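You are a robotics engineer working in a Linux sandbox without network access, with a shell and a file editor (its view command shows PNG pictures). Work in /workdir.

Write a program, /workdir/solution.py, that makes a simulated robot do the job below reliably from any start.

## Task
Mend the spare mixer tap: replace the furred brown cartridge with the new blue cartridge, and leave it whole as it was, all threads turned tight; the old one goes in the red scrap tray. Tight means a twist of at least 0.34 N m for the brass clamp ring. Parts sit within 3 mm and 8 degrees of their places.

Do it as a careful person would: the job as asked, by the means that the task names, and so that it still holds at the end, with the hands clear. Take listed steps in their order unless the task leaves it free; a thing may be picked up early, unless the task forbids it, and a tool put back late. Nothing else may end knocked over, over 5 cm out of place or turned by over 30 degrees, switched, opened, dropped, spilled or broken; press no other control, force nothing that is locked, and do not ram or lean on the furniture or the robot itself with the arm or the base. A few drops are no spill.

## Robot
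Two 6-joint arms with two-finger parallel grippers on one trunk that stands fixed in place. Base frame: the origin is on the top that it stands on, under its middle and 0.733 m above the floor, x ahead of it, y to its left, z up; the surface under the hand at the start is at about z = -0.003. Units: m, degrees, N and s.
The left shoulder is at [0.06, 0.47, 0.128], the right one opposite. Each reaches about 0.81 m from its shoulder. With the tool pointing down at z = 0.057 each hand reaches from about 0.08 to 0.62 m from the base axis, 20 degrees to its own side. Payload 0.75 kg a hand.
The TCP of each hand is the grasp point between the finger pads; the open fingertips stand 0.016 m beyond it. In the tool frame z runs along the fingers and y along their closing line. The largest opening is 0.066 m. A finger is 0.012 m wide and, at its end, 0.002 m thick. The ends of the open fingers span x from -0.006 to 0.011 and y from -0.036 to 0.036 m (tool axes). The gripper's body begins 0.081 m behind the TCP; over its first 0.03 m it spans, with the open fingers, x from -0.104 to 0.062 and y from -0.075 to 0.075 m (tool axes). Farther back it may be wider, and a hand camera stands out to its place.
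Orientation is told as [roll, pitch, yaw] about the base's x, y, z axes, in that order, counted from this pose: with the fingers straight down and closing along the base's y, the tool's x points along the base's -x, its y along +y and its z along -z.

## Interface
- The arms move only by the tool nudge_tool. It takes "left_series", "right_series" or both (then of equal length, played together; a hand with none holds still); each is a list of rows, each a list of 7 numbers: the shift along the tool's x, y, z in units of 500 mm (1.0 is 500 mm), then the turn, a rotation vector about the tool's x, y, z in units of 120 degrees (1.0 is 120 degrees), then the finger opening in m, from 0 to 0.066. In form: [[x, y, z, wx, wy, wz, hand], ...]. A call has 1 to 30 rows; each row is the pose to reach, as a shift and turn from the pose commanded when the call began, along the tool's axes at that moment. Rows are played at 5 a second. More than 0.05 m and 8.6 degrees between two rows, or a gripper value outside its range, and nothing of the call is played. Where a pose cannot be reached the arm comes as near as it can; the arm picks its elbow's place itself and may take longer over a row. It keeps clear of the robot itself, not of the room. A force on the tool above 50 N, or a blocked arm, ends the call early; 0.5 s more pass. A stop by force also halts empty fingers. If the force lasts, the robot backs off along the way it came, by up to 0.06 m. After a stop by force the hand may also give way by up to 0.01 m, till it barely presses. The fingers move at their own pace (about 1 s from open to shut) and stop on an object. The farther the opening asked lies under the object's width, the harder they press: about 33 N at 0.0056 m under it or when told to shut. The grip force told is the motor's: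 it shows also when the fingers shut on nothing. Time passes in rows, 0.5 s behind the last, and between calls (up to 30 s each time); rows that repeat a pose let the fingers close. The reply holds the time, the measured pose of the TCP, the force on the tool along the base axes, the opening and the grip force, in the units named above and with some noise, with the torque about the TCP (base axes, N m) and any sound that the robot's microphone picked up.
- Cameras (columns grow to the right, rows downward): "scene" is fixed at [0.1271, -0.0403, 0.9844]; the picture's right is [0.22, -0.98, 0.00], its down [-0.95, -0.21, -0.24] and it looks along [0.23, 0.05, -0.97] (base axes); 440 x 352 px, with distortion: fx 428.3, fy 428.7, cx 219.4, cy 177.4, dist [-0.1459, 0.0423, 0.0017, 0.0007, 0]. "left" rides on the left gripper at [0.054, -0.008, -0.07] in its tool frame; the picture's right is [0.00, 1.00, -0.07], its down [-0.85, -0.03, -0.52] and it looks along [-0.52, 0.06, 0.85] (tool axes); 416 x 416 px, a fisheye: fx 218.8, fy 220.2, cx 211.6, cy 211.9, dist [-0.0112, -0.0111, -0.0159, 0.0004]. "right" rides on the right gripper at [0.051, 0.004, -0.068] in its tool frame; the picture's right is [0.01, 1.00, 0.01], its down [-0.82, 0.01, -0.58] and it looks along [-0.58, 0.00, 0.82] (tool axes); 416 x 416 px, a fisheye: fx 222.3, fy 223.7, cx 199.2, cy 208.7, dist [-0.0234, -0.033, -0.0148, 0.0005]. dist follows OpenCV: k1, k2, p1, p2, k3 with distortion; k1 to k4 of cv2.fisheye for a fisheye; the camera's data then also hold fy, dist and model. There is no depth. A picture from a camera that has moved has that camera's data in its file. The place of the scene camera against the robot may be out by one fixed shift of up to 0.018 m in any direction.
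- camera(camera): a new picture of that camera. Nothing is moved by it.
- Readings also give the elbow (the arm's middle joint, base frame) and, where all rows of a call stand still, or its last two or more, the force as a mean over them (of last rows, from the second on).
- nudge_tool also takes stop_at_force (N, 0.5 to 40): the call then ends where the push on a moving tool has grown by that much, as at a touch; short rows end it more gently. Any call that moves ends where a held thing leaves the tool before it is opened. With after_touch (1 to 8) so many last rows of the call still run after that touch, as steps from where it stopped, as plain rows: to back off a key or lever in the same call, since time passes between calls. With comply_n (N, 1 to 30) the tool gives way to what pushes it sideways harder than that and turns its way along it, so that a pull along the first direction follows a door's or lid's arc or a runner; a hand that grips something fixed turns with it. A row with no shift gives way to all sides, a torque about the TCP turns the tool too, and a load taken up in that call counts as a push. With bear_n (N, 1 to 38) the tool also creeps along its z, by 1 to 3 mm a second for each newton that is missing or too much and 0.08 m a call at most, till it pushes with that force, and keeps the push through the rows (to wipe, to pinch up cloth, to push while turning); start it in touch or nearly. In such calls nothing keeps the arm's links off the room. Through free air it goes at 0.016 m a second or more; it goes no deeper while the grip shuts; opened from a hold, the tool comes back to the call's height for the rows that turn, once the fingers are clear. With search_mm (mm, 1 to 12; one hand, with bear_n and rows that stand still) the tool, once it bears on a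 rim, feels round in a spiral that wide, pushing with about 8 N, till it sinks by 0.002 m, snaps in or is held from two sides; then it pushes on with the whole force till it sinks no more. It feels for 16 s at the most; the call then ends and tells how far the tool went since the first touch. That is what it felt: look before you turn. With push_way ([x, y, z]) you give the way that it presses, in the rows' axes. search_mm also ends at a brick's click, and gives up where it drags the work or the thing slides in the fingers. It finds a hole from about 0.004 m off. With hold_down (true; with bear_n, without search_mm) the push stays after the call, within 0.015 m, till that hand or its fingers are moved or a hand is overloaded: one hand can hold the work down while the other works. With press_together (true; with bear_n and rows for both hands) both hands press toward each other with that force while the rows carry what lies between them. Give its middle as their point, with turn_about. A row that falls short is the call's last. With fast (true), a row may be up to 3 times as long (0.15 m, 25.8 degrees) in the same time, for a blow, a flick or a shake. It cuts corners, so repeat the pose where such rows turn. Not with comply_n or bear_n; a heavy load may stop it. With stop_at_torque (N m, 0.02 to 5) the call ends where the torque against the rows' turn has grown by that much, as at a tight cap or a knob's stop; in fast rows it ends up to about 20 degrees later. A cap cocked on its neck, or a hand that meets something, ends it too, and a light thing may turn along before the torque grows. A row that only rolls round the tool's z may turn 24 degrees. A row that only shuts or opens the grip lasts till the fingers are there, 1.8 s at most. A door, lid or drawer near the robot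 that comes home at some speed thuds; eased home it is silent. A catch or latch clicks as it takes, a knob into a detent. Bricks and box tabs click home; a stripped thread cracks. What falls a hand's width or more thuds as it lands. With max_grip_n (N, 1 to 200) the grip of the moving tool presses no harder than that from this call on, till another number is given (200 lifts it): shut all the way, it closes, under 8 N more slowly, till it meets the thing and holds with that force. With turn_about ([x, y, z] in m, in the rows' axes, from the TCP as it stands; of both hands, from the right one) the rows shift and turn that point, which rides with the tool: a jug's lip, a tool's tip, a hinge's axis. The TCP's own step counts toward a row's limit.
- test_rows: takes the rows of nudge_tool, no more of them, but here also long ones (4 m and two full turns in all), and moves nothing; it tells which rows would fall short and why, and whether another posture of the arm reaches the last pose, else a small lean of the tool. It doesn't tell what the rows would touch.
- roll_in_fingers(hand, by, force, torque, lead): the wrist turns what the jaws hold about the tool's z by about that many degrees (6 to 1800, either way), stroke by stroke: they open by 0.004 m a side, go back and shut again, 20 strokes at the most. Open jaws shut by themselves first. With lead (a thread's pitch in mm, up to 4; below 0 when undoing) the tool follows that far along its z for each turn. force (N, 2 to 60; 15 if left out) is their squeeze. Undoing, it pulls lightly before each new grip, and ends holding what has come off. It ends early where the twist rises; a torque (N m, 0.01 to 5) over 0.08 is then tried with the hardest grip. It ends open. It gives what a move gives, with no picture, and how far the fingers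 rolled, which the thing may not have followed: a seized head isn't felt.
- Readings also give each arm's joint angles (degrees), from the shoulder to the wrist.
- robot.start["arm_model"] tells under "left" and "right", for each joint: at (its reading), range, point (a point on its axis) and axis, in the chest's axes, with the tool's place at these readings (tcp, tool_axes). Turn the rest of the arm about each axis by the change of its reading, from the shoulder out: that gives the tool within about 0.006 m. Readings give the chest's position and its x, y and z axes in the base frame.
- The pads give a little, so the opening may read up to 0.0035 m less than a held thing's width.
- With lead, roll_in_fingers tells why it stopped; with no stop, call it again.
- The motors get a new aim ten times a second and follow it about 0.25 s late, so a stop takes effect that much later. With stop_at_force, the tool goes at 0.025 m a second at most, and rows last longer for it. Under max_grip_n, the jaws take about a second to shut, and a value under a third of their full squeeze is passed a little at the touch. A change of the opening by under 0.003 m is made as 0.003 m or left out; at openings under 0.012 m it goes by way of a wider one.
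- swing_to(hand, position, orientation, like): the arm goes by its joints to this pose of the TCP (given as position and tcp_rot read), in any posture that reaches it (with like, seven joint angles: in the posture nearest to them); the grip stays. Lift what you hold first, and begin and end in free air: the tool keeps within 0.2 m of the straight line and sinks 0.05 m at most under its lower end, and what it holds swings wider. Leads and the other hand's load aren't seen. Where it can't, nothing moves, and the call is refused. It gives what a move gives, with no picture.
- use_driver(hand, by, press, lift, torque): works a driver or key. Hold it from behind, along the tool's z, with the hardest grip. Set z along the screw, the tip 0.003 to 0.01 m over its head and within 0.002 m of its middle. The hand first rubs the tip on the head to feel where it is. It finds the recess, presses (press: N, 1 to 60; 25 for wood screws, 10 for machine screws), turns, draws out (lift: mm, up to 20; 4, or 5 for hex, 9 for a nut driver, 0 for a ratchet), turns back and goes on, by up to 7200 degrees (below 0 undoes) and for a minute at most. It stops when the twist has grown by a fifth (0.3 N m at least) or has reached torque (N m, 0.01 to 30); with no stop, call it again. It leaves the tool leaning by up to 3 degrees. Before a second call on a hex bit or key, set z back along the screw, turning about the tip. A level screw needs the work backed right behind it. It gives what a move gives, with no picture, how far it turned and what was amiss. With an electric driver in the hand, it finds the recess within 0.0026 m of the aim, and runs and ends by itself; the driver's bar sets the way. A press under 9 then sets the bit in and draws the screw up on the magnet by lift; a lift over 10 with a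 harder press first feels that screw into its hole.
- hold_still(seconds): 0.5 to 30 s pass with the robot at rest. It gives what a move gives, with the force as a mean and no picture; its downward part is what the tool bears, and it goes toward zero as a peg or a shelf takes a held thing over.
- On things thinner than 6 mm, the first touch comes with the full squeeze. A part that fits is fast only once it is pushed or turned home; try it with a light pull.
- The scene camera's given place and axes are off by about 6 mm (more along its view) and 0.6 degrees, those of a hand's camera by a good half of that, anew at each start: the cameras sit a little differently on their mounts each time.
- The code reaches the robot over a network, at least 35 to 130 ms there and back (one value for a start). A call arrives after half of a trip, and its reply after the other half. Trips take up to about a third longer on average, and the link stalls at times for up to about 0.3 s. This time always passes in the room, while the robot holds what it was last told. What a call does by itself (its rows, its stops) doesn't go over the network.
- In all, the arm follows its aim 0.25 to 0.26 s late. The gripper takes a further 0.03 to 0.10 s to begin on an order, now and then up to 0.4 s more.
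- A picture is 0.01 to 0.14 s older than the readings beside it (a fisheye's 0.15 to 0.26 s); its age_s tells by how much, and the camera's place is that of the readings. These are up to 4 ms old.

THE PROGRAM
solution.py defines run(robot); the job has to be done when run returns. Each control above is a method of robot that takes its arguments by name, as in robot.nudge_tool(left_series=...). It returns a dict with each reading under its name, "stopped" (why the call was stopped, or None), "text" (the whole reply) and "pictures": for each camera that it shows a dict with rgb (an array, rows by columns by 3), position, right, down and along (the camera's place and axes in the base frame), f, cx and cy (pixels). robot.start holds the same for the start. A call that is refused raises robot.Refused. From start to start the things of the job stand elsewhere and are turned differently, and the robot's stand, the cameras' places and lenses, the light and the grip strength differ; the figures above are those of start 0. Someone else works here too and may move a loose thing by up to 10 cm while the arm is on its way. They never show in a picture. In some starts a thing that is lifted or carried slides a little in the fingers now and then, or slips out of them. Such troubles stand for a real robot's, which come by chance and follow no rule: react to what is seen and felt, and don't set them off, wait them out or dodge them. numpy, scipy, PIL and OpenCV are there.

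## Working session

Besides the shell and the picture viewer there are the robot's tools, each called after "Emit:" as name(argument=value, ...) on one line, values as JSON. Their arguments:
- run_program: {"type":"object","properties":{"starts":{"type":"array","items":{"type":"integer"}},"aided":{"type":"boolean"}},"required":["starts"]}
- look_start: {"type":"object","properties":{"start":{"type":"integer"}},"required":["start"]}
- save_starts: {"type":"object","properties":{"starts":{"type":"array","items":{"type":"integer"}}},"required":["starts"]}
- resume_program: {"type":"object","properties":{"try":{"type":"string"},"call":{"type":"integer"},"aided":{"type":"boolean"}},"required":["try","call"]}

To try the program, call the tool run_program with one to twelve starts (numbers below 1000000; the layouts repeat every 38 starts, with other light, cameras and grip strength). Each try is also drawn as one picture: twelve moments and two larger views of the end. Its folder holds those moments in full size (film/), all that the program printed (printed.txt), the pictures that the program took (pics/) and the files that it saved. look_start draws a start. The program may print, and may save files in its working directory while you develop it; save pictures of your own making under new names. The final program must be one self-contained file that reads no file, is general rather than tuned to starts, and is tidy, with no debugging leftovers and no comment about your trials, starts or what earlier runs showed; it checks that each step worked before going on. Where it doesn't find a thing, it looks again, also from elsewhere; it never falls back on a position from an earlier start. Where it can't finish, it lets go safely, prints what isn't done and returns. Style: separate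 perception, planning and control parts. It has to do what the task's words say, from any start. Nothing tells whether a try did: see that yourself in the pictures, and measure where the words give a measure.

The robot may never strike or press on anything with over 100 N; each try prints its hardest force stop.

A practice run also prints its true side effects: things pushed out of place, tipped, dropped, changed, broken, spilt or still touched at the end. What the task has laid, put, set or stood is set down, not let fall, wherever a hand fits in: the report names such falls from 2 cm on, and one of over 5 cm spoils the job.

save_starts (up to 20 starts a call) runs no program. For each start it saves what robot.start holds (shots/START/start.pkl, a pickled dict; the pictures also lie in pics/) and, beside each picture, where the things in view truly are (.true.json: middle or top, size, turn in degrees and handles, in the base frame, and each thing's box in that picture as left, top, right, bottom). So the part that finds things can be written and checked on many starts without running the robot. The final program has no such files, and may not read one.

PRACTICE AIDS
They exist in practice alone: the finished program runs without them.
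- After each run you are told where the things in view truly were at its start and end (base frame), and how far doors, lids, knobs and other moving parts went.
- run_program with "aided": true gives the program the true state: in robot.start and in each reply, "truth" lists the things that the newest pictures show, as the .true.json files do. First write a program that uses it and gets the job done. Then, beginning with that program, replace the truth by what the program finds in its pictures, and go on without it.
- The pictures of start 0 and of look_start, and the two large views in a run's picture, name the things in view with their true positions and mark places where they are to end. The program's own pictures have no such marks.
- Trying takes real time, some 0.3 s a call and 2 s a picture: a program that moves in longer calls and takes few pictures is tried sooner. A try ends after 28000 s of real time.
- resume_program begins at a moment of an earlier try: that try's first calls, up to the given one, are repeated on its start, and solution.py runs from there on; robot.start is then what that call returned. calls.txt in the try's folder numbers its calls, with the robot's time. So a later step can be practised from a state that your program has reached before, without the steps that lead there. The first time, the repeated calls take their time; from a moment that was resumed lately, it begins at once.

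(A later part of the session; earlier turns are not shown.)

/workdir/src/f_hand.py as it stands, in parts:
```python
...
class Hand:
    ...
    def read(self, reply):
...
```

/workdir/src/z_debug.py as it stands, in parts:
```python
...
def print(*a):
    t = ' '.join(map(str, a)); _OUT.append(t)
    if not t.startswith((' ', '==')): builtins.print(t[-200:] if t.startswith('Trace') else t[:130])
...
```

```bash
cd /workdir; cat src/a_model.py; cat src/e_plan.py
```

```text
"""Replace the cartridge of a mixer tap with a two-armed robot.

The lever, the cover and the clamp ring come off and wait on the work board, the old cartridge
goes into the scrap tray, the new one is keyed into the bore, and the tap is put together again.

The arms' own readings are coarse, so each hand camera is placed against the edges of the board
and of the tap's base plate, and a held part is measured in the fingers before it is fitted.

Sections: geometry, models, perception, planning, control, job.
Lengths are in metres and angles in degrees, but for joint angles and rotation vectors (radians).
"""
import copy
import itertools
import re
from contextlib import suppress
from dataclasses import dataclass, field, replace
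from functools import cached_property

import cv2
import numpy as np
from scipy import ndimage
from scipy.optimize import least_squares
from scipy.spatial import cKDTree
from scipy.spatial.transform import Rotation

MM = 0.001
UP = np.array([0.0, 0.0, 1.0])
DOWNWARD = np.diag([-1.0, 1.0, -1.0])


class Failure(Exception):
    """A step could not be done."""


class Dropped(Failure):
    """A part has left the fingers."""


# ======================================================================================
# Geometry
# ======================================================================================

def turn(axes, degrees):
    return Rotation.from_euler(axes, degrees, degrees=True).as_matrix()


def rotvec(matrix):
    return Rotation.from_matrix(matrix).as_rotvec()


def unit(vectors):
    return vectors / (np.linalg.norm(vectors, axis=-1, keepdims=True) + 1e-12)


def wrap(degrees, period=360):
    return (degrees + period / 2) % period - period / 2


def flat_length(vectors):
    return np.linalg.norm(np.asarray(vectors)[..., :2], axis=-1)


def flat_grid(xs, ys, z=0.0):
    x, y = np.meshgrid(xs, ys, indexing="ij")
    return np.stack([x, y, np.full_like(x, z)], -1)


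def by_merit(options):
    """The things in a list of (merit, thing) pairs, the best first."""
    return [thing for _, thing in sorted(options, key=lambda option: -option[0])]


def spaced(places, gap):
    """The places that lie farther than a gap from all that are listed before them."""
    return [place for k, place in enumerate(places) if all(flat_length(place - other) > gap for other in places[:k])]


class Pose:
    """A rigid placement with axes R and origin p; calling it maps points out of its frame."""

    def __init__(self, R=np.eye(3), p=(0, 0, 0)):
        self.R = np.array(R, float)
        self.p = np.array(p, float)

    def __call__(self, points):
        return np.asarray(points, float) @ self.R.T + self.p

    def __matmul__(self, other):
        return Pose(self.R @ other.R, self(other.p))

    def moved(self, shift=(0, 0, 0), rotation=(0, 0, 0)):
        return Pose(Rotation.from_rotvec(rotation).as_matrix() @ self.R, self.p + shift)

    def raised(self, height):
        return self.moved(height * UP)

    def gap(self, other):
        """The shift and the rotation that lead to another pose."""
        return np.r_[other.p - self.p, rotvec(other.R @ self.R.T)]

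    @property
    def inverse(self):
        return Pose(self.R.T, -self.R.T @ self.p)

    @property
    def yaw(self):
        return np.degrees(np.arctan2(-self.R[0, 1], self.R[1, 1]))

    @property
    def tilt(self):
        return np.degrees(np.arccos(np.clip(self.R[2, 2], -1, 1)))


def upright(position, yaw):
    return Pose(turn("z", yaw), position)


class Arm:
    """An arm's kinematics, with the joint offsets and the shift that pictures have shown."""
    JOINTS = [0, 1, 3, 4, 5, 6]
    SHOULDER, ELBOW, WRIST, ROLL = 1, 2, 4, 5

    def __init__(self, start, side):
        model = start["arm_model"][side]
        chest = Pose(np.array(start["chest axes"]).T, start["chest position"])
        self.home = np.radians(model["at"])[self.JOINTS]
        self.limits = np.radians(model["range"])[self.JOINTS].T
        self.points = chest(model["point"])[self.JOINTS]
        self.axes = unit(np.array(model["axis"])[self.JOINTS] @ chest.R.T)
        self.tool = Pose(Rotation.from_matrix(chest.R @ np.array(model["tool_axes"]).T).as_matrix(),
                         chest(model["tcp"]))
        self.errors = np.zeros(9)

    def chain(self, joints):
        """The tool's pose as the robot reads it, and its Jacobian."""
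        link, axes, points = Pose(), [], []
        rotations = Rotation.from_rotvec(self.axes * (joints - self.home)[:, None]).as_matrix()
        for rotation, axis, point in zip(rotations, self.axes, self.points):
            axes.append(link.R @ axis)
            points.append(link(point))
            link = link @ Pose(rotation, point - rotation @ point)
        tool = link @ self.tool
        return tool, np.hstack([np.cross(axes, tool.p - points), axes]).T

    def solve(self, pose, joints):
        """The joints at which the robot reads this pose, or None."""
        for _ in range(40):
            tool, jacobian = self.chain(joints)
            gap = tool.gap(pose)
            if np.abs(gap).max() < 1e-6:
                return joints if np.all(joints == np.clip(joints, *self.limits)) else None
            step = np.linalg.solve(jacobian.T @ jacobian + 1e-6 * np.eye(6), jacobian.T @ gap)
            joints = wrap(joints + step * min(1, 0.3 / np.abs(step).max()), 2 * np.pi)
        return None

    def true_pose(self, joints):
        return self.chain(joints + self.errors[:6])[0].moved(self.errors[6:])

    def joints_for(self, pose):
        """The joints at which the tool truly has this pose, with elbow and wrist bent the usual way, or None."""
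        for roll in (0, 110, -110):
            joints = self.solve(pose.moved(-self.errors[6:]), np.radians([40, 20, 70, 0, 80, roll]))
            if joints is not None and min(joints[self.ELBOW], joints[self.WRIST]) > 0:
                return joints - self.errors[:6]
        return None

    def brought_to(self, joints, position):
        """Joints near these, and within their limits, that put the tool at a position with the least turning."""
        goal, weights = Pose(self.true_pose(joints).R, position), np.repeat([50, 1], 3)
        low, high = self.limits + np.radians([[4], [-4]])
        return least_squares(lambda x: np.r_[weights * self.true_pose(x).gap(goal), 0.15 * (x - joints)],
                             np.clip(joints, low, high), bounds=(low, high), xtol=1e-4).x

    def hinged(self, joints, goal, point):
        """Joints with the same elbow bend that bring a point of the tool to its place at the goal.

        The tool takes the goal's axes too, but for a tilt about the shoulder's axis.
        """
        for _ in range(5):
            tool, jacobian = self.chain(joints + self.errors[:6])
            jacobian[:3] += np.cross(jacobian[3:].T, tool.R @ point).T
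            jacobian[:, self.ELBOW] = np.r_[0, 0, 0, jacobian[3:, self.SHOULDER]]
            step = np.linalg.solve(jacobian, np.r_[goal(point) - tool(point) - self.errors[6:], tool.gap(goal)[3:]])
            step[self.ELBOW] = 0
            joints = joints + step
        return joints

    def learn(self, joints, pose):
        """Make the least change of the errors that explains a pose seen at these joints."""
        doubt = np.r_[np.radians([0.3, 0.4, 0.6, 0.6, 0.6, 0.6]), [2 * MM] * 3]
        slopes = np.hstack([self.chain(joints + self.errors[:6])[1], np.eye(6, 3)])
        for _ in range(2):
            self.errors = self.errors + doubt * (np.linalg.pinv(slopes * doubt) @ self.true_pose(joints).gap(pose))

    def bearing(self, point):
        """Level distance and direction of a point from the shoulder."""
        x, y, _ = point - self.points[self.SHOULDER]
        return np.hypot(x, y), np.degrees(np.arctan2(y, x))


# ======================================================================================
# Models: convex pieces at nominal size, listed from the bottom up
# ======================================================================================

def lathe(*profile, at=(0, 0)):
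    """A solid of revolution from (radius, height) pairs in mm."""
    a = np.linspace(0, 2 * np.pi, 48, endpoint=False)
    return MM * np.vstack([np.stack([at[0] + r * np.cos(a), at[1] + r * np.sin(a), 0 * a + z], 1)
                           for r, z in profile])


def block(xs, ys, zs):
    """All combinations of the given coordinates in mm."""
    return MM * np.array(list(itertools.product(xs, ys, zs)), float)


def cloud(pieces, count):
    """Points spread over convex pieces."""
    chance = np.random.default_rng(0)
    ends = np.concatenate([chance.choice(piece, (count, 2)) for piece in pieces])
    return ends[:, 0] + chance.beta(0.5, 0.5, (len(ends), 1)) * (ends[:, 1] - ends[:, 0])


@dataclass(eq=False)
class Part:
    """A part of the tap. Its origin is the middle of its underside."""
    name: str
    pieces: list
    radius: float
    height: float
    seat: float        # height of the underside above the board, fitted
    entry: float       # the same where the last tight fit begins
    inside: float      # the same below which it has surely gone in
    tips: float        # fingertips above the underside in a grasp
    top: list          # flat features that show from above
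    underside: list    # the same from below


STEM = [lathe((10.4, 33), (10.4, 46)), block((-4.4, 4.4), (-4.4, 4.4), (46, 66.7))]
LEVER_ARM = np.vstack([block([-15], (-8.3, 8.3), (23, 26.7)), block([-83.1], (-8.8, 8.8), (26, 30.2))])

OLD = Part("old cartridge", [lathe((14.9, 0), (14.9, 33))] + STEM, 15 * MM, 67 * MM,
           seat=70 * MM, entry=90 * MM, inside=85.5 * MM, tips=24 * MM,
           top=[block((-4.4, 4.4), (-4.4, 4.4), [66.7])], underside=[])
NEW = replace(OLD, name="new cartridge", tips=20 * MM)
SUNK = replace(OLD, name="cartridge in the bore", pieces=[lathe((14.9, 33))] + STEM, tips=25 * MM)
COLLAR = replace(SUNK, name="cartridge's collar", radius=10.4 * MM, tips=36 * MM)
RING = Part("clamp ring", [lathe((23.2, 0), (23.2, 21)), lathe((22.3, 22.8))], 23.5 * MM, 23 * MM,
            seat=84 * MM, entry=102 * MM, inside=92 * MM, tips=3 * MM,
            top=[lathe((11, 22.8))], underside=[lathe((19.5, 0))])
COVER = Part("cover", [lathe((27, 0), (27, 27), (25.8, 31), (22, 33.5), (14, 35.5))], 27 * MM, 35.5 * MM,
             seat=78 * MM, entry=107 * MM, inside=84 * MM, tips=5 * MM,
             top=[lathe((12, 35.5))], underside=[lathe((25, 0))])
LEVER = Part("lever", [lathe((20.8, 0), (20.7, 14), (17.6, 26.3)), LEVER_ARM, lathe((17.6, 26.3))],
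             21 * MM, 31.5 * MM, seat=120 * MM, entry=137 * MM, inside=126 * MM, tips=3 * MM,
             top=[lathe((2, 26.9), at=(-7, y)) for y in (-3.9, 3.9)], underside=[block((-5, 5), (-5, 5), [0])])
PARTS = [OLD, NEW, RING, COVER, LEVER]

PLATE_SIDES = MM * np.array([54.9, 80, 94.2, 80])     # from the tap's axis along +x, +y, -x, -y
PLATE_TOP = 9.6 * MM
PLATE = block(np.linspace(-95, 55, 5), np.linspace(-80, 80, 5), (0, 10))
TAP_BODY = [lathe((31, 10), (27, 14), (27, 78), (20, 90)), block((-116, -60, 0), (-15, 15), (30, 57))]
SIDE_NORMALS = np.array([[1.0, 0, 0], [0, 1, 0], [-1, 0, 0], [0, -1, 0]])

TRUNK_ROOM = 0.14
BOARD_THICKNESS = 9 * MM
TRAY_FLOOR = 4 * MM
TRAY_RIM = 22 * MM
RING_TRAVEL = 5 * MM
KEY_HEIGHT = 4 * MM      # a bar in the bore that fits a slot along y in the cartridge's underside

FINGERTIPS = block((0, 10), [0], [16])
PAD_MIDDLE = np.array([2, 0, 8]) * MM
LOWEST_PADS = 9 * MM     # above a part's underside
GRIPPER_BODY = [block((-30, 30), (-75, 75), (-81, -111)), block((40, 66), (-20, 20), (-62, -111)),
                block((-104, 0), (-25, 25), (-81, -130))]
FULL_OPENING = 66 * MM
# A finger's silhouette lines in the tool frame, y outward from its pad: start, end, inward, samples.
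FINGER_LINES = [((10.3, 2.7, 14.2), (16.36, 15.8, -16), (-1, 0, -0.3), 24),
                ((8.0, 0.02, 16.1), (2.2, -0.09, 15.85), (0, 0, -1), 8),
                ((-0.37, 0.11, 14.2), (-11.32, 3.2, -16), (1, 0, 0), 24)]
# A finger's cross-sections: z, half width, thickness.
FINGER_SECTIONS = [(18, 11, 3), (-10, 16, 14), (-35, 20, 26), (-50, 26, 40), (-80, 30, 50)]


def finger_pieces(opening):
    half = opening / 2 / MM
    return [np.vstack([block((-x, 0, x), (side * half, side * (half + y)), [z]) for z, x, y in pair])
            for side in (-1, 1) for pair in zip(FINGER_SECTIONS, FINGER_SECTIONS[1:])]


# ======================================================================================
# Planning
# ======================================================================================

HEADROOM = 28 * MM
PUSH_LENGTH = 42 * MM
LEAST_ELBOW_BEND, LEAST_WRIST_BEND = np.radians([33, 15])
EASY_LEAN, MOST_LEAN = 30, 47
FIT, STAND_UP, LAY_DOWN, SHIFT = range(4)      # what a grasp on a loose part is good for


def tool_axes(yaw, lean=0):
    """Fingers down, turned by yaw, then leant about their closing line so that they point ahead."""
    return turn("z", yaw) @ turn("y", -lean) @ DOWNWARD


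def grasp_pose(scene, part, position, yaw, lean=0):
    """The tool's pose for holding an upright part whose underside is at this position."""
    tool = Pose(tool_axes(yaw, lean))
    pads = tool(PAD_MIDDLE)
    height = max(LOWEST_PADS, part.tips * scene.scale + pads[2] - tool(FINGERTIPS)[:, 2].min())
    return Pose(tool.R, position + height * UP - pads)


def opening_for(scene, part):
    return min(FULL_OPENING, 2 * part.radius * scene.scale + 20 * MM)


def travel_level(scene):
    """The height above which fingertips and held parts pass over everything on the board."""
    return max(piece[:, 2].max() for piece in scene.tap_pieces()) + HEADROOM


def within_reach(arm, pose):
    joints = arm.joints_for(pose)
    return (joints is not None and joints[Arm.ELBOW] > LEAST_ELBOW_BEND and joints[Arm.WRIST] > LEAST_WRIST_BEND
            and np.abs(arm.limits - joints).min() > np.radians(10))


def tap_grasp(scene, arm, part):
    """Yaw and lean of the tool for taking a part off the tap or fitting it."""
    direction = arm.bearing(scene.tap.p)[1]
    for lean, limit in itertools.product(range(0, MOST_LEAN, 3), (0, 15) if part is LEVER else (0, 30, 90)):
        yaw = scene.tap.yaw + np.clip(direction - scene.tap.yaw, -limit, limit)
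        if within_reach(arm, grasp_pose(scene, part, scene.on_axis(part.seat).p, yaw, lean)):
            return yaw, lean
    raise Failure(f"the {part.name} is out of reach")


def gripper_points(opening):
    """Points of the gripper and of the path along which its fingertips shut."""
    path = block((0, 10), np.linspace(-0.5, 0.5, 18) * opening / MM, [14])
    return np.vstack([cloud(finger_pieces(opening) + GRIPPER_BODY, 40), *GRIPPER_BODY, path])


def safe_tilt(part):
    """The tilt from which a part that is let go surely settles upright."""
    return 8 if part.height > 2 * part.radius else 25


def suits_lever(spin, slant, purpose):
    """Whether a grasp keeps clear of the lever's arm, and has it level when the lever is laid down."""
    off_arm = abs(wrap(spin - 90, 180))
    if purpose == LAY_DOWN and off_arm > 15:
        return False
    return abs(slant) >= 66 if off_arm < 50 else not EASY_LEAN < abs(slant) < 135


def grasp_choices(scene, arm, part, purpose):
    """The grasps that serve a purpose: the tool's spin about the part's axis, its slant against it, and a cost."""
    if purpose == FIT:
        yaw, lean = tap_grasp(scene, arm, part)
        spins = {yaw - scene.tap.yaw + change: 0.2 * abs(change) * (part is COVER)
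                 for change in ([0] if part is LEVER else range(-180, 180, 15))}
        if part is NEW:
            spins = {spin: 0 for spin in range(0, 360, 15) if abs(wrap(spin, 90)) <= 15}
        return [(spin, slant, spins[spin]) for spin in spins for slant in range(lean, max(lean, EASY_LEAN) + 1, 3)]
    limit = MOST_LEAN + {STAND_UP: safe_tilt(part), LAY_DOWN: 90, SHIFT: 180}[purpose]
    return [(spin, slant, 0) for spin in range(0, 360, 15) for slant in range(-180, 180, 3)
            if abs(slant) <= limit and (part is not LEVER or suits_lever(spin, slant, purpose))]


def best_grasp(scene, arm, part, pose, purpose):
    """The roomiest and straightest grasp on a loose part, as the tool's pose in the part's frame, or None."""
    floor = scene.body(part, pose)[:, 2].min()
    room, gripper = scene.obstacles(part, floor + 3 * MM), gripper_points(opening_for(scene, part))
    corners = np.vstack([FINGERTIPS + [0, side * opening_for(scene, part), 0] for side in (-0.5, 0.5)] + GRIPPER_BODY)
    options = []
    for spin, slant, cost in grasp_choices(scene, arm, part, purpose):
        grasp = grasp_pose(scene, part, 0, spin, slant)
        tool = pose @ grasp
        lean, cant = 180 - tool.tilt, abs(np.degrees(np.arcsin(tool.R[2, 1])))
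        if lean <= MOST_LEAN and cant < 25 and tool(corners)[:, 2].min() > floor + 2 * MM:
            clear = room(tool(gripper), 18 * MM)
            off_board = max(0, -scene.board_margin(tool(corners)).min() / MM - 100)
            if clear > 3 * MM:
                cost += 0.01 * abs(tool.yaw) + 0.08 * abs(slant) + 0.12 * lean + 0.2 * cant + 0.1 * off_board
                options.append((clear / MM - cost, grasp))
    return next((grasp for grasp in by_merit(options) if within_reach(arm, pose @ grasp)), None)


def best_push(scene, arm, part, pose):
    """The tool's poses, with the fingers shut, that push a hemmed-in part farthest into the open, or None."""
    body, middle = cloud(scene.placed(part.pieces, pose), 200), scene.bulk(part, pose)
    room, gripper = scene.obstacles(part, body[:, 2].min() + 3 * MM), gripper_points(0)
    starts = [(-7 * MM, 0), (3 * MM, 0.7 * part.radius)]      # behind the part, or on its rear shoulder
    options = []
    for heading in range(0, 360, 15):
        frame = upright(middle, heading)
        shifts = np.linspace(0, PUSH_LENGTH, 8)[:, None] * frame.R[:, 0]
        gaps = [room(body + shift, 40 * MM) for shift in shifts]
        if min(gaps) < min(gaps[0] - MM, 3 * MM) or gaps[-1] < gaps[0] + 10 * MM:
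            continue
        merit = gaps[-1] + 0.3 * min(0, scene.board_margin(middle + shifts[-1]) - 50 * MM)
        rear = min(x for x, y, _ in frame.inverse(body) if abs(y) < 8 * MM)
        for (ahead, above), side, lean in itertools.product(starts, (-90, 90), range(-30, 31, 15)):
            axes = tool_axes(heading + side, lean)
            tool = Pose(axes, frame([rear + ahead, 0, 0]) - axes @ FINGERTIPS.mean(0))
            clear = min(room(tool(gripper) + shift + above * UP, 10 * MM) for shift in shifts[::3])
            if clear > 2 * MM:
                options.append((merit + clear - ahead - 0.1 * MM * abs(lean), [tool.moved(shift) for shift in shifts]))
    return next((path for path in by_merit(options) if all(within_reach(arm, tool) for tool in path[::7])), None)


def release_pose(scene, part, in_hand):
    """A held part's pose when it is set down at the origin: as nearly upright as the tool's lean allows."""
    spin = in_hand.inverse.yaw
    slant = np.degrees(np.arctan2(-in_hand.R[0, 2], -in_hand.R[2, 2]))
    beyond = abs(slant) - MOST_LEAN - 5
    if beyond <= safe_tilt(part):
        tilt = np.clip(abs(slant) - EASY_LEAN, 0, safe_tilt(part))
    else:
        tilt = 90 if beyond <= 90 and (part is not LEVER or abs(wrap(spin - 90, 180)) < 23) else 180
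    pose = Pose(turn("zy", [-spin, np.copysign(tilt, slant)]))
    return pose.raised(-scene.body(part, pose)[:, 2].min())


def parking_place(scene, arm, part, in_hand, fitter, blocked):
    """A held part's pose at a free place on the board, from where it can go on its way to the fitter's arm."""
    room, release = scene.obstacles(part), release_pose(scene, part, in_hand)
    gripper = (release @ in_hand.inverse)(gripper_points(opening_for(scene, part)))
    body = cloud(scene.placed(part.pieces, release), 60)
    purpose = (FIT, STAND_UP, LAY_DOWN)[round(release.tilt / 90)]
    taker = fitter if purpose == FIT else arm
    options = []
    for spot in board_grid(scene, -part.radius - 12 * MM, 12 * MM).reshape(-1, 3):
        distances = np.array([arm.bearing(spot)[0], taker.bearing(spot)[0]])
        if distances.min() < 0.24 or distances.max() > 0.62 or flat_length(spot) < 0.2 or room([spot], 1) < 35 * MM:
            continue
        merit = (0.2 * min(scene.board_margin(spot), 55 * MM) - 0.02 * flat_length(spot - scene.tap.p)
                 - 0.1 * max(0, distances.max() - 0.48) - sum(flat_length(spot - other) < 60 * MM for other in blocked))
        for yaw in range(-180, 180, 30):
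            frame = upright(spot, yaw)
            clear = min(room(frame(body), 35 * MM), 2 * room(frame(gripper), 20 * MM))
            if clear > 12 * MM:
                options.append((merit + clear - 0.02 * MM * abs(yaw), frame @ release))
    places = (pose for pose in by_merit(options) if within_reach(arm, pose @ in_hand.inverse))
    places = list(itertools.islice(places, 0, 300, 5))
    if not places:
        raise Failure(f"there is no free place for the {part.name}")
    return next((pose for pose in places if best_grasp(scene, taker, part, scene.at_rest(part, pose, 45), purpose)),
                places[0])


def is_free(scene, part, place):
    return scene.obstacles(part)(cloud(scene.placed(part.pieces, place), 60), 12 * MM) >= 12 * MM


def tray_place(scene, arm, in_hand):
    """The held part's pose on the tray's floor, with the hand pointing away from its shoulder."""
    return upright(scene.tray(TRAY_FLOOR * UP), arm.bearing(scene.tray.p)[1] - in_hand.inverse.yaw)


def viewpoint(arm, place, height, aside=0, roll=0):
    """A pose this high above a place, and as nearly over it as can be, that points the tool at it."""
    frame = upright(place, arm.bearing(place)[1])
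    for back in np.arange(0, 0.3, 0.02):
        slant = np.degrees([-np.arctan2(back, height), -np.arctan2(aside, np.hypot(back, height))])
        pose = frame @ Pose(turn("YXZ", [*slant, roll]) @ DOWNWARD, [-back, aside, height])
        if within_reach(arm, pose):
            return pose
    raise Failure("a place cannot be looked at")


def lookouts(scene):
    """Places to look at so that the whole board has been seen."""
    ahead, left, behind, right = scene.board_sides - 60 * MM
    return scene.board([(x, y, 0) for y in np.linspace(left, -right, 4) for x in (ahead, -behind)])
```

```bash
cd /workdir; cat t25.py; cat > t32.py <<'E'
import glob, re
best={}
for f in sorted(glob.glob('runs/0[2-9]*/dbg.txt')):
    st=int(f.split('start')[1].split('/')[0])
    secs = re.split(r'^== ', open(f).read(), flags=re.M)[1:]
    d = {s.split(' (')[0]: s for s in secs}
    r=[]
    for k,p in (('take off the lever','lever'),('take off the cover','cover'),('put the old cartridge in the tray','old cartridge')):
        if k not in d: break
        s=re.split('DROP|PICK',d[k])[0]
        r.append(len(re.findall('grip '+p,s)))
    if len(r)==3: best[st]=(f.split('/')[1][:3],r)
print(len(best)); print(*[f'{k}:{"".join(map(str,v[1][:2]))}/{v[1][2]}' for k,v in sorted(best.items())])
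E
python t32.py
```

```text
import glob, re, sys
for f in sorted(glob.glob('runs/0[3-9]*/dbg.txt')):
    if int(f[5:8]) < int(sys.argv[1]): continue
    secs = re.split(r'^== ', open(f).read(), flags=re.M)[1:]
    d = {s.split(' (')[0]: s for s in secs}
    if 'put on the cover' not in d: continue
    def n(k, w): return d[k].count(w) if k in d else -1
    print(f[5:-8], 'off L/C/O', n('take off the lever', 'grip lever'), n('take off the cover', 'grip cover'), n('put the old cartridge in the tray', 'grip old'),
          '| new', n('put in the new cartridge', 'grip new'), 'key', n('turn the new cartridge onto its key', 'in the bore True'), n('turn the new cartridge onto its key', "collar True"), 'ring', n('screw on the clamp ring', 'grip clamp'),
          'on C/L', n('put on the cover', 'grip cover'), n('put on the lever', 'grip lever'), 'stops', open(f).read().count('limit at 50'), 'drops', open(f).read().count('DROP'), open(f).read().count(' X '))
49
0:11/1 1:11/1 2:11/1 3:11/4 5:11/2 6:11/1 7:11/2 8:11/14 9:11/1 10:11/3 11:11/1 14:11/3 15:11/3 16:11/2 17:11/3 18:11/5 19:11/1 21:11/3 22:11/2 24:11/4 30:11/14 103:11/1 104:11/2 106:21/3 107:11/2 110:11/3 111:11/2 114:11/3 115:11/2 116:11/3 117:11/1 118:11/2 119:11/2 120:11/2 121:11/3 122:11/1 123:11/2 124:11/2 125:11/1 126:11/1 127:11/3 128:11/12 129:11/1 130:11/1 131:11/3 132:11/2 133:11/4 134:11/2 135:11/1
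```

```bash
cd /workdir; ls -d runs/*_start8 runs/*_start30; for s in 8 30; do r=$(ls -d runs/*_start$s | tail -1); echo $r; awk '/^==/{on=index($0,"put the old")>0} on' $r/dbg.txt | grep -A1 "grip old" | grep -v "^--" | sed 's/  */ /g; s/\[ /[/g' | cut -c1-170; done
```

```text
runs/024_start30
runs/026_start30
runs/027_start30
runs/028_start30
runs/029_start8
runs/030_start30
runs/030_start8
runs/031_start30
runs/032_start30
runs/033_start30
runs/041_start8
runs/041_start8
runs/033_start30
 grip old cartridge True w29.5 ratio 0.949 [1.8 -0. 41.7] TRUE [-0.5 -0.1 70. ] y-0 t0
 slide c428 True n14 r0.45 to 74 xs[0. 0.] dev2.8 el-1.0: 70.2/-4.6 70.4/-4.8 71.7/-5.1 72.9/-5.3 74.8/-5.6 F[-4.6, -5.0, -34.2]
 grip old cartridge True w29.5 ratio 0.949 [4.7 0. 46.6] TRUE [0.3 0.6 74.8] y-1 t0
 slide c457 True n12 r0.45 to 73 xs[0. 0.] dev2.8 el-0.5: 70.7/-4.0 71.4/-4.3 71.6/-4.5 71.9/-4.7 72.7/-4.9 F[-4.3, -8.7, -33.1]
 grip old cartridge True w29.5 ratio 0.949 [1.5 0. 48.6] TRUE [0.2 1.1 76.8] y-0 t0
 roll 4 True yaw 52.7 T0.44 z122.2 lead[0. -1.2 -0.4 -0.1 0. -1.6]
 grip old cartridge True w29.5 ratio 0.949 [1.3 0. 48.6] TRUE [0.5 0.1 76.8] y22 t0
 slide c483 False n4 r0.45 to 92 xs[0. 0.] dev0.8 el0.0: 70.0/-2.3 70.0/-2.6 70.1/-2.7 70.1/-3.0 F[3.2, 3.8, -10.4]
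```

```bash
cd /workdir; for r in runs/030_start8 runs/030_start30; do echo $r; awk '/^==/{on=index($0,"put the old")>0} on' $r/dbg.txt | grep -A1 "grip old" | grep -v "^--" | sed 's/  */ /g; s/\[ /[/g; s/grip old cartridge True//; s/ratio//' | cut -c1-150 | head -24; done; ls runs | grep -c .; ls -d runs/03[4-9]* runs/04[0-4]* | tr '\n' ' ' | sed 's/runs\///g; s/_start/:/g'
```

```text
runs/030_start8
  w30.0  0.955 [1.9 0. 39. ] TRUE [-1. 1. 70.6] y0 t0
 slide c417 True n9 r0.49 to 81 xs[-0.4 0. ] dev0.7 el-0.0: 74.2/-2.9 74.4/-3.0 77.6/-2.9 80.2/-2.8 81.2/-2.9 F[7.6, 12.2, -3.3]
  w30.7  0.977 [2.4 0. 39.7] TRUE [0.3 0.5 82.1] y1 t1
 slide c442 True n7 r0.49 to 81 xs[-0.2 0. ] dev1.3 el-0.2: 72.1/-2.6 74.4/-2.6 74.9/-2.8 77.1/-2.8 81.7/-2.5 F[5.6, 10.9, -1.7]
  w30.3  0.964 [1.2 0. 38.7] TRUE [-3. -1.8 78.3] y0 t8
 slide c466 True n7 r0.48 to 81 xs[0. 0.] dev0.3 el0.1: 70.9/-2.8 72.8/-2.8 76.5/-2.6 77.2/-2.7 81.6/-2.4 F[6.1, 11.6, -1.9]
  w30.0  0.955 [2.5 -0. 40. ] TRUE [1. -1.3 75.4] y0 t4
 slide c500 True n8 r0.49 to 81 xs[-0.2 0. ] dev0.6 el-0.0: 71.7/-3.0 75.9/-2.6 77.3/-2.8 80.1/-2.6 82.7/-2.5 F[8.1, 14.0, -0.8]
  w30.0  0.955 [1.7 0. 40.1] TRUE [-0.8 -2. 78.3] y0 t5
 slide c532 True n7 r0.49 to 81 xs[-0.3 0. ] dev1.1 el-0.4: 70.8/-2.8 73.0/-3.0 76.6/-2.8 78.4/-2.8 82.7/-2.5 F[8.5, 11.5, -1.0]
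  w30.3  0.964 [3.3 0. 39.4] TRUE [-2.3 -3.6 79.2] y-4 t9
 slide c562 True n7 r0.49 to 81 xs[-0. 0.] dev1.0 el-0.1: 71.0/-2.8 74.6/-2.6 75.0/-2.8 79.5/-2.5 81.9/-2.4 F[7.4, 11.1, -2.0]
  w30.0  0.955 [2.1 0. 40.6] TRUE [-2.3 -8.7 83. ] y-5 t19
 slide c595 True n7 r0.49 to 81 xs[-0.1 0. ] dev1.1 el-0.1: 72.7/-2.6 73.3/-2.7 77.8/-2.4 79.9/-2.4 81.4/-2.4 F[5.9, 10.6, -2.9]
  w30.3  0.964 [1.4 0. 38.3] TRUE [-2.1 -14.8 81.1] y-3 t37
 slide c622 True n9 r0.49 to 81 xs[-0.2 0. ] dev1.4 el0.1: 75.6/-2.6 75.8/-2.9 79.9/-2.6 80.1/-2.7 82.8/-2.6 F[3.1, 7.1, -3.7]
  w31.8  1.012 [0.5 0. 40. ] TRUE [-6.2 -17.4 72.5] y19 t78
 slide c644 True n7 r0.48 to 81 xs[-0.1 0. ] dev0.7 el-0.1: 72.9/-2.6 75.3/-2.5 77.1/-2.5 77.4/-2.7 80.9/-2.5 F[3.1, 6.2, -3.6]
  w30.0  0.955 [2.4 -0. 40.7] TRUE [-3.7 -18.5 74.5] y-56 t70
 slide c667 True n7 r0.49 to 81 xs[-0.1 0. ] dev1.7 el-0.0: 72.6/-2.6 74.9/-2.6 76.9/-2.5 77.3/-2.7 81.7/-2.4 F[6.9, 13.5, 0.3]
  w30.7  0.977 [2.5 0. 40.9] TRUE [-3.4 -19.3 74.5] y-47 t68
 slide c704 True n8 r0.49 to 82 xs[-0.1 0. ] dev0.9 el-0.2: 74.7/-2.6 77.0/-2.5 77.0/-2.8 80.2/-2.7 81.9/-2.7 F[2.8, 5.2, -5.1]
  w31.1  0.990 [1.6 -0. 39.9] TRUE [-1.6 -18.7 73.5] y-37 t74
 slide c730 True n8 r0.49 to 81 xs[-0.2 0. ] dev0.9 el-0.2: 74.8/-2.6 76.3/-2.7 78.3/-2.6 79.4/-2.7 82.7/-2.6 F[6.8, 10.1, -1.4]
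runs/030_start30
 grip old cartridge False w37.9  1.220 [-1.1 -0.4 20.5] TRUE [-0.5 -0.1 70. ] y-0 t0
 slide c422 False n7 r0.45 to 102 xs[0. 0.] dev1.1 el-0.1: 90.3/-2.3 90.2/-2.6 92.1/-2.6 92.1/-2.9 92.1/-3.1 92.1/-3.4 92.2/-3.7 F[0.5, 1.4, -11.4]
  w30.4  0.978 [2. 0. 38.8] TRUE [-0.3 -1. 70. ] y-0 t0
 slide c455 False n7 r0.45 to 82 xs[0. 0.] dev0.2 el-0.1: 70.0/-2.3 70.0/-2.5 70.1/-2.8 70.1/-3.1 70.1/-3.3 70.2/-3.6 70.4/-3.8 F[2.9, 4.3, -17.8]
  w29.5  0.949 [2.1 0. 38.9] TRUE [-0.3 -1. 70. ] y-0 t0
 slide c477 False n7 r0.45 to 82 xs[0. 0.] dev0.1 el-0.0: 70.1/-2.3 70.1/-2.5 70.1/-2.8 70.1/-3.0 70.1/-3.3 70.1/-3.6 70.2/-3.8 F[7.3, 7.7, -13.6]
  w29.5  0.949 [1.8 -0. 39.2] TRUE [-0.5 -0.1 70. ] y-0 t0
 slide c513 False n7 r0.45 to 82 xs[0. 0.] dev0.3 el-0.0: 70.0/-2.3 70.0/-2.5 70.0/-2.8 70.0/-3.0 70.1/-3.3 70.1/-3.6 70.2/-3.8 F[4.8, 5.4, -16.9]
  w29.5  0.949 [1.1 0. 40.2] TRUE [-0.5 -0.1 70. ] y-1 t0
 slide c538 False n7 r0.45 to 82 xs[0. 0.] dev0.1 el-0.0: 70.0/-2.3 70.0/-2.5 70.0/-2.8 70.0/-3.0 70.0/-3.3 70.0/-3.6 70.1/-3.8 F[7.0, 10.5, -14.8]
  w29.5  0.949 [2.3 0. 40. ] TRUE [-0.5 -0.1 70. ] y-1 t0
 slide c559 False n6 r0.45 to 82 xs[0. 0.] dev0.3 el-0.1: 70.0/-2.3 70.0/-2.5 70.0/-2.8 70.0/-3.0 70.1/-3.4 70.1/-3.6 F[-3.4, -2.9, -22.7]
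  w29.5  0.949 [2. 0. 39.2] TRUE [-0.5 0.4 70. ] y-0 t0
 slide c582 False n7 r0.45 to 82 xs[0. 0.] dev0.1 el-0.0: 70.0/-2.3 70.0/-2.5 70.0/-2.8 70.0/-3.0 70.0/-3.3 70.0/-3.6 70.1/-3.8 F[6.5, 7.5, -15.6]
  w29.5  0.949 [1.3 0. 40.3] TRUE [-0.5 0.4 70. ] y-0 t0
 slide c612 False n7 r0.45 to 82 xs[0. 0.] dev0.1 el-0.0: 70.0/-2.3 70.0/-2.5 70.0/-2.8 70.0/-3.0 70.0/-3.3 70.0/-3.6 70.1/-3.8 F[5.2, 7.0, -15.4]
  w29.7  0.956 [1.5 0. 38.1] TRUE [-0.5 0.4 70. ] y-0 t0
 slide c643 False n7 r0.45 to 82 xs[0. 0.] dev0.1 el-0.0: 70.2/-2.3 70.2/-2.5 70.2/-2.8 70.2/-3.0 70.3/-3.3 70.3/-3.5 70.3/-3.8 F[-1.6, -0.5, -20.7]
  w29.5  0.949 [3.4 0. 38.4] TRUE [-1.4 0.2 70. ] y1 t1
 slide c680 False n7 r0.45 to 82 xs[0. 0.] dev0.1 el-0.0: 70.0/-2.3 70.0/-2.5 70.0/-2.8 70.1/-3.0 70.1/-3.3 70.1/-3.6 70.2/-3.8 F[5.8, 6.9, -16.8]
  w30.9  0.994 [2.4 0. 40.4] TRUE [0.7 -0.3 70. ] y1 t1
 slide c716 False n7 r0.45 to 82 xs[0. 0.] dev0.4 el-0.1: 70.2/-2.3 70.2/-2.5 70.2/-2.8 70.2/-3.0 70.2/-3.3 70.3/-3.5 70.9/-3.8 F[6.2, 8.3, -12.5]
  w30.4  0.978 [1.8 0. 39.1] TRUE [0.7 -0.3 70. ] y1 t1
 slide c738 False n7 r0.45 to 82 xs[0. 0.] dev0.2 el-0.2: 70.0/-2.3 70.0/-2.5 70.0/-2.8 70.2/-3.0 70.4/-3.3 70.5/-3.5 71.4/-3.8 F[8.3, 8.6, -9.7]
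151
034:10 034:2 034:6 034:9 035:10 035:11 035:12 035:13 035:2 035:3 035:6 035:9 036:3 037:14 037:15 037:16 037:17 037:18 037:19 037:20 037:21 038:14 038:15 038:16 038:17 039:14 039:16 039:18 039:19 040:11 040:15 040:22 040:24 040:3 040:7 041:1 041:14 041:17 041:20 041:23 041:26 041:29 041:33 041:4 041:5 041:8 041:9 042:0 042:10 042:16 042:19 042:2 042:21 042:25 042:6 043:103 043:104 043:106 043:107 043:108 043:110 043:111 043:112 044:111 
```

```bash
cd /workdir; cat src/c_scene.py
```

```text
# ======================================================================================
# Perception: the board and the tap
# ======================================================================================

def rectangle_edges(pose, sides, height, count=40):
    """Points, tangents and outward normals round a level rectangle."""
    tangents = np.roll(SIDE_NORMALS, -1, axis=0)
    points = [SIDE_NORMALS[k] * sides[k] + height * UP
              + np.linspace(3 * MM - sides[k - 1], sides[(k + 1) % 4] - 3 * MM, count)[:, None] * tangents[k]
              for k in range(4)]
    return (pose(np.vstack(points)), np.repeat(tangents, count, 0) @ pose.R.T,
            np.repeat(SIDE_NORMALS, count, 0) @ pose.R.T)


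@dataclass
class Scene:
    """What is known of the work. The tap's frame stands on the board, with the spout along -x.

    A loose part is listed with its pose, a fitted one with its offset from its seat.
    """
    tap: Pose
    scale: float = 1.0
    board: Pose = None
    board_sides: np.ndarray = None
    tray: Pose = None
    tray_sides: np.ndarray = None
    fitted: dict = field(default_factory=lambda: dict.fromkeys([OLD, RING, COVER, LEVER], Pose()))
    loose: dict = field(default_factory=dict)

    @property
    def level(self):
        return self.tap.p[2]

    def knows(self, part):
        return part in self.fitted or part in self.loose

    def put(self, part, pose):
        """List a part that was found with this pose, as fitted if it sits on the tap."""
        self.forget(part)
        if flat_length(pose.p - self.tap.p) < 15 * MM and pose.p[2] > self.on_axis(part.seat / 2).p[2]:
            self.fitted[part] = self.on_axis(part.seat).inverse @ pose
        else:
            self.loose[part] = pose

    def forget(self, part):
        self.fitted.pop(part, None)
        self.loose.pop(part, None)

    def without(self, part):
        rest = replace(self, fitted=dict(self.fitted), loose=dict(self.loose))
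        rest.forget(part)
        return rest

    def placed(self, pieces, pose):
        return [pose(piece * self.scale) for piece in pieces]

    def body(self, part, pose):
        return pose(np.vstack(part.pieces) * self.scale)

    def bulk(self, part, pose):
        """The middle of a part's widest piece."""
        return pose(part.pieces[0].mean(0) * self.scale)

    def on_axis(self, nominal_height):
        return self.tap.raised(nominal_height * self.scale)

    def tap_pieces(self):
        pieces = self.placed(TAP_BODY, self.tap)
        for part, offset in self.fitted.items():
            pieces += self.placed(part.pieces, self.on_axis(part.seat) @ offset)
        return pieces

    def loose_pieces(self):
        return [piece for part, pose in self.loose.items() for piece in self.placed(part.pieces, pose)]

    def tray_pieces(self):
        """The tray's floor and its four walls."""
        if self.tray is None:
            return []
        floor, rim = (rectangle_edges(self.tray, self.tray_sides, z, 4)[0] for z in (0, TRAY_RIM))
        return [floor, *np.hstack([floor.reshape(4, 4, 3), rim.reshape(4, 4, 3)])]

    def leaflet_pieces(self):
        """Tiles of the slope behind the board on which the leaflet may stand."""
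        slope = self.board @ Pose(turn("y", 31), [self.board_sides[0] + 20 * MM, 0, 0])
        return [slope(block([0], (y, y + 70), (z, z + 110))) for y in range(-350, 350, 70) for z in (0, 110, 220)]

    def obstacles(self, but, floor=-1.0):
        """All things but one, above a floor, as a function that tells how far some points keep from them."""
        others = self.without(but)
        pieces = others.tap_pieces() + others.loose_pieces() + self.tray_pieces() + self.placed([PLATE], self.tap)
        things = np.vstack([cloud(pieces, 1000), cloud(self.leaflet_pieces(), 100)])
        tree = cKDTree(things[things[:, 2] > floor])
        return lambda points, enough: min(enough, tree.query(points, distance_upper_bound=enough)[0].min())

    def ground(self, points):
        """The height of what lies under some points: the bench, the board, the plate or the tray's floor."""
        heights = np.full(np.shape(points)[:-1], -BOARD_THICKNESS)
        for frame, sides, top in [(self.board, self.board_sides, 0), (self.tray, self.tray_sides, TRAY_FLOOR),
                                  (self.tap, PLATE_SIDES * self.scale, PLATE_TOP * self.scale)]:
            if frame:
                heights[(sides - frame.inverse(points) @ SIDE_NORMALS.T).min(-1) > 3 * MM] = top
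        return self.level + heights

    def at_rest(self, part, pose, righted=15):
        """The pose in which a part lies on the ground; on flat ground it is righted from this much tilt."""
        if pose.tilt < righted and np.ptp(self.ground(pose(part.pieces[0] * self.scale))) == 0:
            pose = upright(pose.p, pose.yaw)
        body = self.body(part, pose)
        return pose.raised((self.ground(body) - body[:, 2]).max())

    def in_tray(self, part):
        if self.tray is None or part not in self.loose:
            return False
        points = self.body(part, self.tray.inverse @ self.loose[part])
        return np.all(points @ SIDE_NORMALS.T < self.tray_sides + 3 * MM) and points[:, 2].min() < TRAY_RIM / 2

    def board_points(self):
        if self.board is None:
            return self.tap(flat_grid(np.linspace(-0.17, 0.1, 30), np.linspace(-0.26, 0.26, 50))).reshape(-1, 3)
        ahead, left, behind, right = self.board_sides
        return self.board(flat_grid(np.linspace(-behind, ahead, 30), np.linspace(-right, left, 60))).reshape(-1, 3)

    def board_margin(self, points):
        """How far inside the board's edge the points lie."""
        return (self.board_sides - self.board.inverse(points) @ SIDE_NORMALS.T).min(-1)

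    def edges(self, change=np.zeros(8)):
        """Edges of the bare board (round the plate first) with the way into it, after a trial change."""
        tap = self.tap.moved([*change[:2], 0], change[2] * UP)
        plate = rectangle_edges(tap, PLATE_SIDES * self.scale, PLATE_TOP * self.scale)
        if self.board is None:
            return plate
        points, tangents, outward = rectangle_edges(self.board.moved(rotation=change[3] * UP),
                                                    self.board_sides + change[4:], 0)
        return tuple(map(np.vstack, zip(plate, (points, tangents, -outward))))

    def apply(self, change):
        self.tap = self.tap.moved([*change[:2], 0], change[2] * UP)
        if self.board is not None:
            self.board = self.board.moved(rotation=change[3] * UP)
            self.board_sides = self.board_sides + change[4:]


def adjust(scene, views, reaches, camera_doubt, tap_doubt=(1e-6, 1e-4), board_doubt=(1e-6, 1e-4)):
    """Fit the cameras, the tap and the board to the edges seen; each doubt is (metres, degrees).

    Returns how many points of the plate's and of the board's edge were in view and how many fit.
    """
    doubt = np.r_[[tap_doubt[0]] * 2, np.radians([tap_doubt[1], board_doubt[1]]), [board_doubt[0]] * 4,
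                  np.tile(np.repeat([camera_doubt[0], np.radians(camera_doubt[1])], 3), len(views))]
    total = np.zeros(len(doubt))
    for reach in reaches:
        matches = []
        for view in views:
            hidden = view.hidden | view.cover(scene.tap_pieces() + scene.loose_pieces() + scene.tray_pieces())
            pixels, normals = edge_normals(view, *scene.edges())
            in_view = sample(~ndimage.maximum_filter(hidden, 9, cval=True, mode="constant"), pixels[None])[0] > 0.99
            matches.append((in_view, normals, *find_edges(view, view.off_board, hidden, pixels, normals, reach)))

        def gaps(x):
            points = scene.edges(x[:8])[0]
            return np.array([((view.project(points, view.pose.moved(c[:3], c[3:])) - pixels) * normals).sum(1)
                             for view, c, (_, normals, _, pixels) in zip(views, x[8:].reshape(-1, 6), matches)])

        found = np.array([match[2] for match in matches])
        change = np.zeros(len(doubt))
        start = gaps(change)[found]
        slopes = np.array([(gaps(step)[found] - start) / 1e-6 for step in 1e-6 * np.eye(len(doubt))]).T
        for softness in np.geomspace(reach, max(0.5, reach / 8), 8):
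            weights = 2 / (1 + ((start + slopes @ change) / softness) ** 2)
            change = -np.linalg.solve(slopes.T * weights @ slopes + np.diag(doubt ** -2.0),
                                      slopes.T * weights @ start + total / doubt ** 2)
        fits = found & (np.abs(gaps(change)) < 1)
        total += change
        scene.apply(change[:8])
        for view, c in zip(views, change[8:].reshape(-1, 6)):
            view.pose = view.pose.moved(c[:3], c[3:])
    in_view = np.array([match[0] for match in matches]) | fits
    return [flags.reshape(len(views), -1, 160).sum((0, 2)) for flags in (in_view, fits)]


def search_plate(view, level, scales):
    """The tap's pose and scale from the plate-shaped gap in the board's colour."""
    cell = 4 * MM
    span = np.arange(-100, 101) * cell
    stencil = flat_grid(span[65:-65], span[65:-65])
    spout = (stencil[..., 0] < 0) & (np.abs(stencil[..., 1]) < 20 * MM)
    best = (-np.inf, None, None)
    for yaw in range(-45, 46, 3):
        points = upright([0.35, 0, level + PLATE_TOP], yaw)(flat_grid(span, span))
        votes = view.board_votes(points) * sample(~view.red, view.project(points))
        for scale in scales:
            outside = (stencil @ SIDE_NORMALS.T - PLATE_SIDES * scale).max(-1)
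            rim, band = (outside < 0) & (outside > -16 * MM), (outside > 0) & (outside < 16 * MM) & ~spout
            template = band / band.sum() - 0.7 * rim / rim.sum() - 0.5 * (outside < 0) / (outside < 0).sum()
            scores = cv2.filter2D(votes, -1, template, borderType=cv2.BORDER_CONSTANT)
            if scores.max() > best[0]:
                x, y, _ = points.reshape(-1, 3)[scores.argmax()]
                best = (scores.max(), upright([x, y, level], yaw), scale)
    return best[1:]


def search_board(scene, views):
    """Set the board's rectangle roughly, from views that are placed against the tap."""
    xs, ys = np.arange(-0.28, 0.28, 4 * MM), np.arange(-0.42, 0.42, 4 * MM)
    best = -np.inf
    for yaw in range(-30, 31, 2):
        board = upright(scene.tap.p, scene.tap.yaw + yaw)
        votes = np.clip(sum(np.maximum(view.board_votes(board(flat_grid(xs, ys))), -0.5) for view in views), -1, 1)
        rows, columns = slice(len(xs) // 2 - 30, len(xs) // 2 + 15), None
        for _ in range(2):
            columns = widest_run(votes[rows].sum(0), 45)
            rows = widest_run(votes[:, columns].sum(1), 15)
        if votes[rows, columns].sum() > best:
            best = votes[rows, columns].sum()
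            scene.board = board
            scene.board_sides = np.array([xs[rows][-1], ys[columns][-1], -xs[rows][0], -ys[columns][0]]) + 2 * MM


def widest_run(profile, least):
    """The stretch with the largest sum that reaches at least so far to both sides of the middle."""
    low, high = len(profile) // 2 - least, len(profile) // 2 + least
    return slice(low - np.argmax(np.cumsum(profile[low::-1])), high + np.argmax(np.cumsum(profile[high:])) + 1)


def register(view):
    """Place a view against a tap of nominal size at the origin; returns the plate's rough middle, or None."""
    view.learn_board_colour(flat_grid(np.linspace(0.2, 0.42, 30), np.linspace(-0.25, 0.25, 60)).reshape(-1, 3))
    scene = Scene(*search_plate(view, 0.0, (0.86, 0.93, 1.0, 1.07, 1.14)))
    view.learn_board_colour(scene.board_points())
    in_view, fits = adjust(scene, [view], (8, 5, 3), camera_doubt=(0.02, 3))
    relative = scene.tap.inverse @ view.pose
    view.pose = Pose(relative.R, relative.p / scene.scale)
    return scene.tap(PLATE.mean(0)) if fits[0] >= max(45, 0.55 * in_view[0]) else None


def survey(shots):
    """Build the scene from registered views, given as (view, arm, joints, camera mount).

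    The cameras' travel gives its scale, and the same fit gives the arms' errors.
    """
    views = [shot[0] for shot in shots]
    arms = list(dict.fromkeys(shot[1] for shot in shots))
    scene = Scene(Pose())
    search_board(scene, views)
    adjust(scene, views, (12, 8, 5, 3), camera_doubt=(0.02, 3), board_doubt=(0.02, 3))

    def misfit(x):
        scene.tap, scene.scale = upright(x[:3], x[3]), x[4]
        terms = []
        for arm, errors in zip(arms, x[5:].reshape(-1, 9)):
            arm.errors = errors
            terms.append(errors / np.r_[np.radians([1, 1, 1, 2, 2, 4]), [3 * MM] * 3])
        for view, arm, joints, mount in shots:
            seen = scene.tap @ Pose(view.pose.R, view.pose.p * scene.scale)
            terms.append(seen.gap(arm.true_pose(joints) @ mount) / np.repeat([MM, np.radians(0.4)], 3))
        return np.concatenate(terms)

    x = np.r_[0.35, 0, 0, 0, 1, np.zeros(9 * len(arms))]
    for loss in ("soft_l1", "cauchy"):
        x = least_squares(misfit, x, loss=loss, f_scale=2, x_scale="jac").x
    strays = np.linalg.norm(misfit(x)[9 * len(arms):].reshape(-1, 6), axis=1)
    if strays.max() > 6:
        if len(shots) < 7:
            raise Failure("the views of the tap do not agree")
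        return survey([shot for shot, stray in zip(shots, strays) if stray < strays.max()])
    scene.board = scene.tap @ scene.board
    scene.board_sides = scene.board_sides * scene.scale
    for view in views:
        view.pose = scene.tap @ Pose(view.pose.R, view.pose.p * scene.scale)
    return scene


def track(scene, view):
    """Correct a view's pose, and the tap's if it has slid; tells whether the tap was seen well."""
    believed, tap = view.pose, scene.tap
    view.learn_board_colour(scene.board_points())
    for attempt in range(3):
        view.pose, scene.tap = believed, tap
        if attempt == 2:
            scene.tap = search_plate(view, scene.level, [scene.scale])[0]
        in_view, fits = adjust(scene, [view], (22, 10, 5, 3) if attempt else (8, 4, 3),
                               camera_doubt=(4 * MM, 1.0) if attempt else (1.5 * MM, 0.3),
                               tap_doubt=(10 * MM, 5) if attempt else (0.7 * MM, 0.5))
        if in_view[0] < 45:
            scene.tap = tap
            return False
        if fits[0] >= 0.6 * in_view[0]:
            return True
    view.pose, scene.tap = believed, tap
    return False
```

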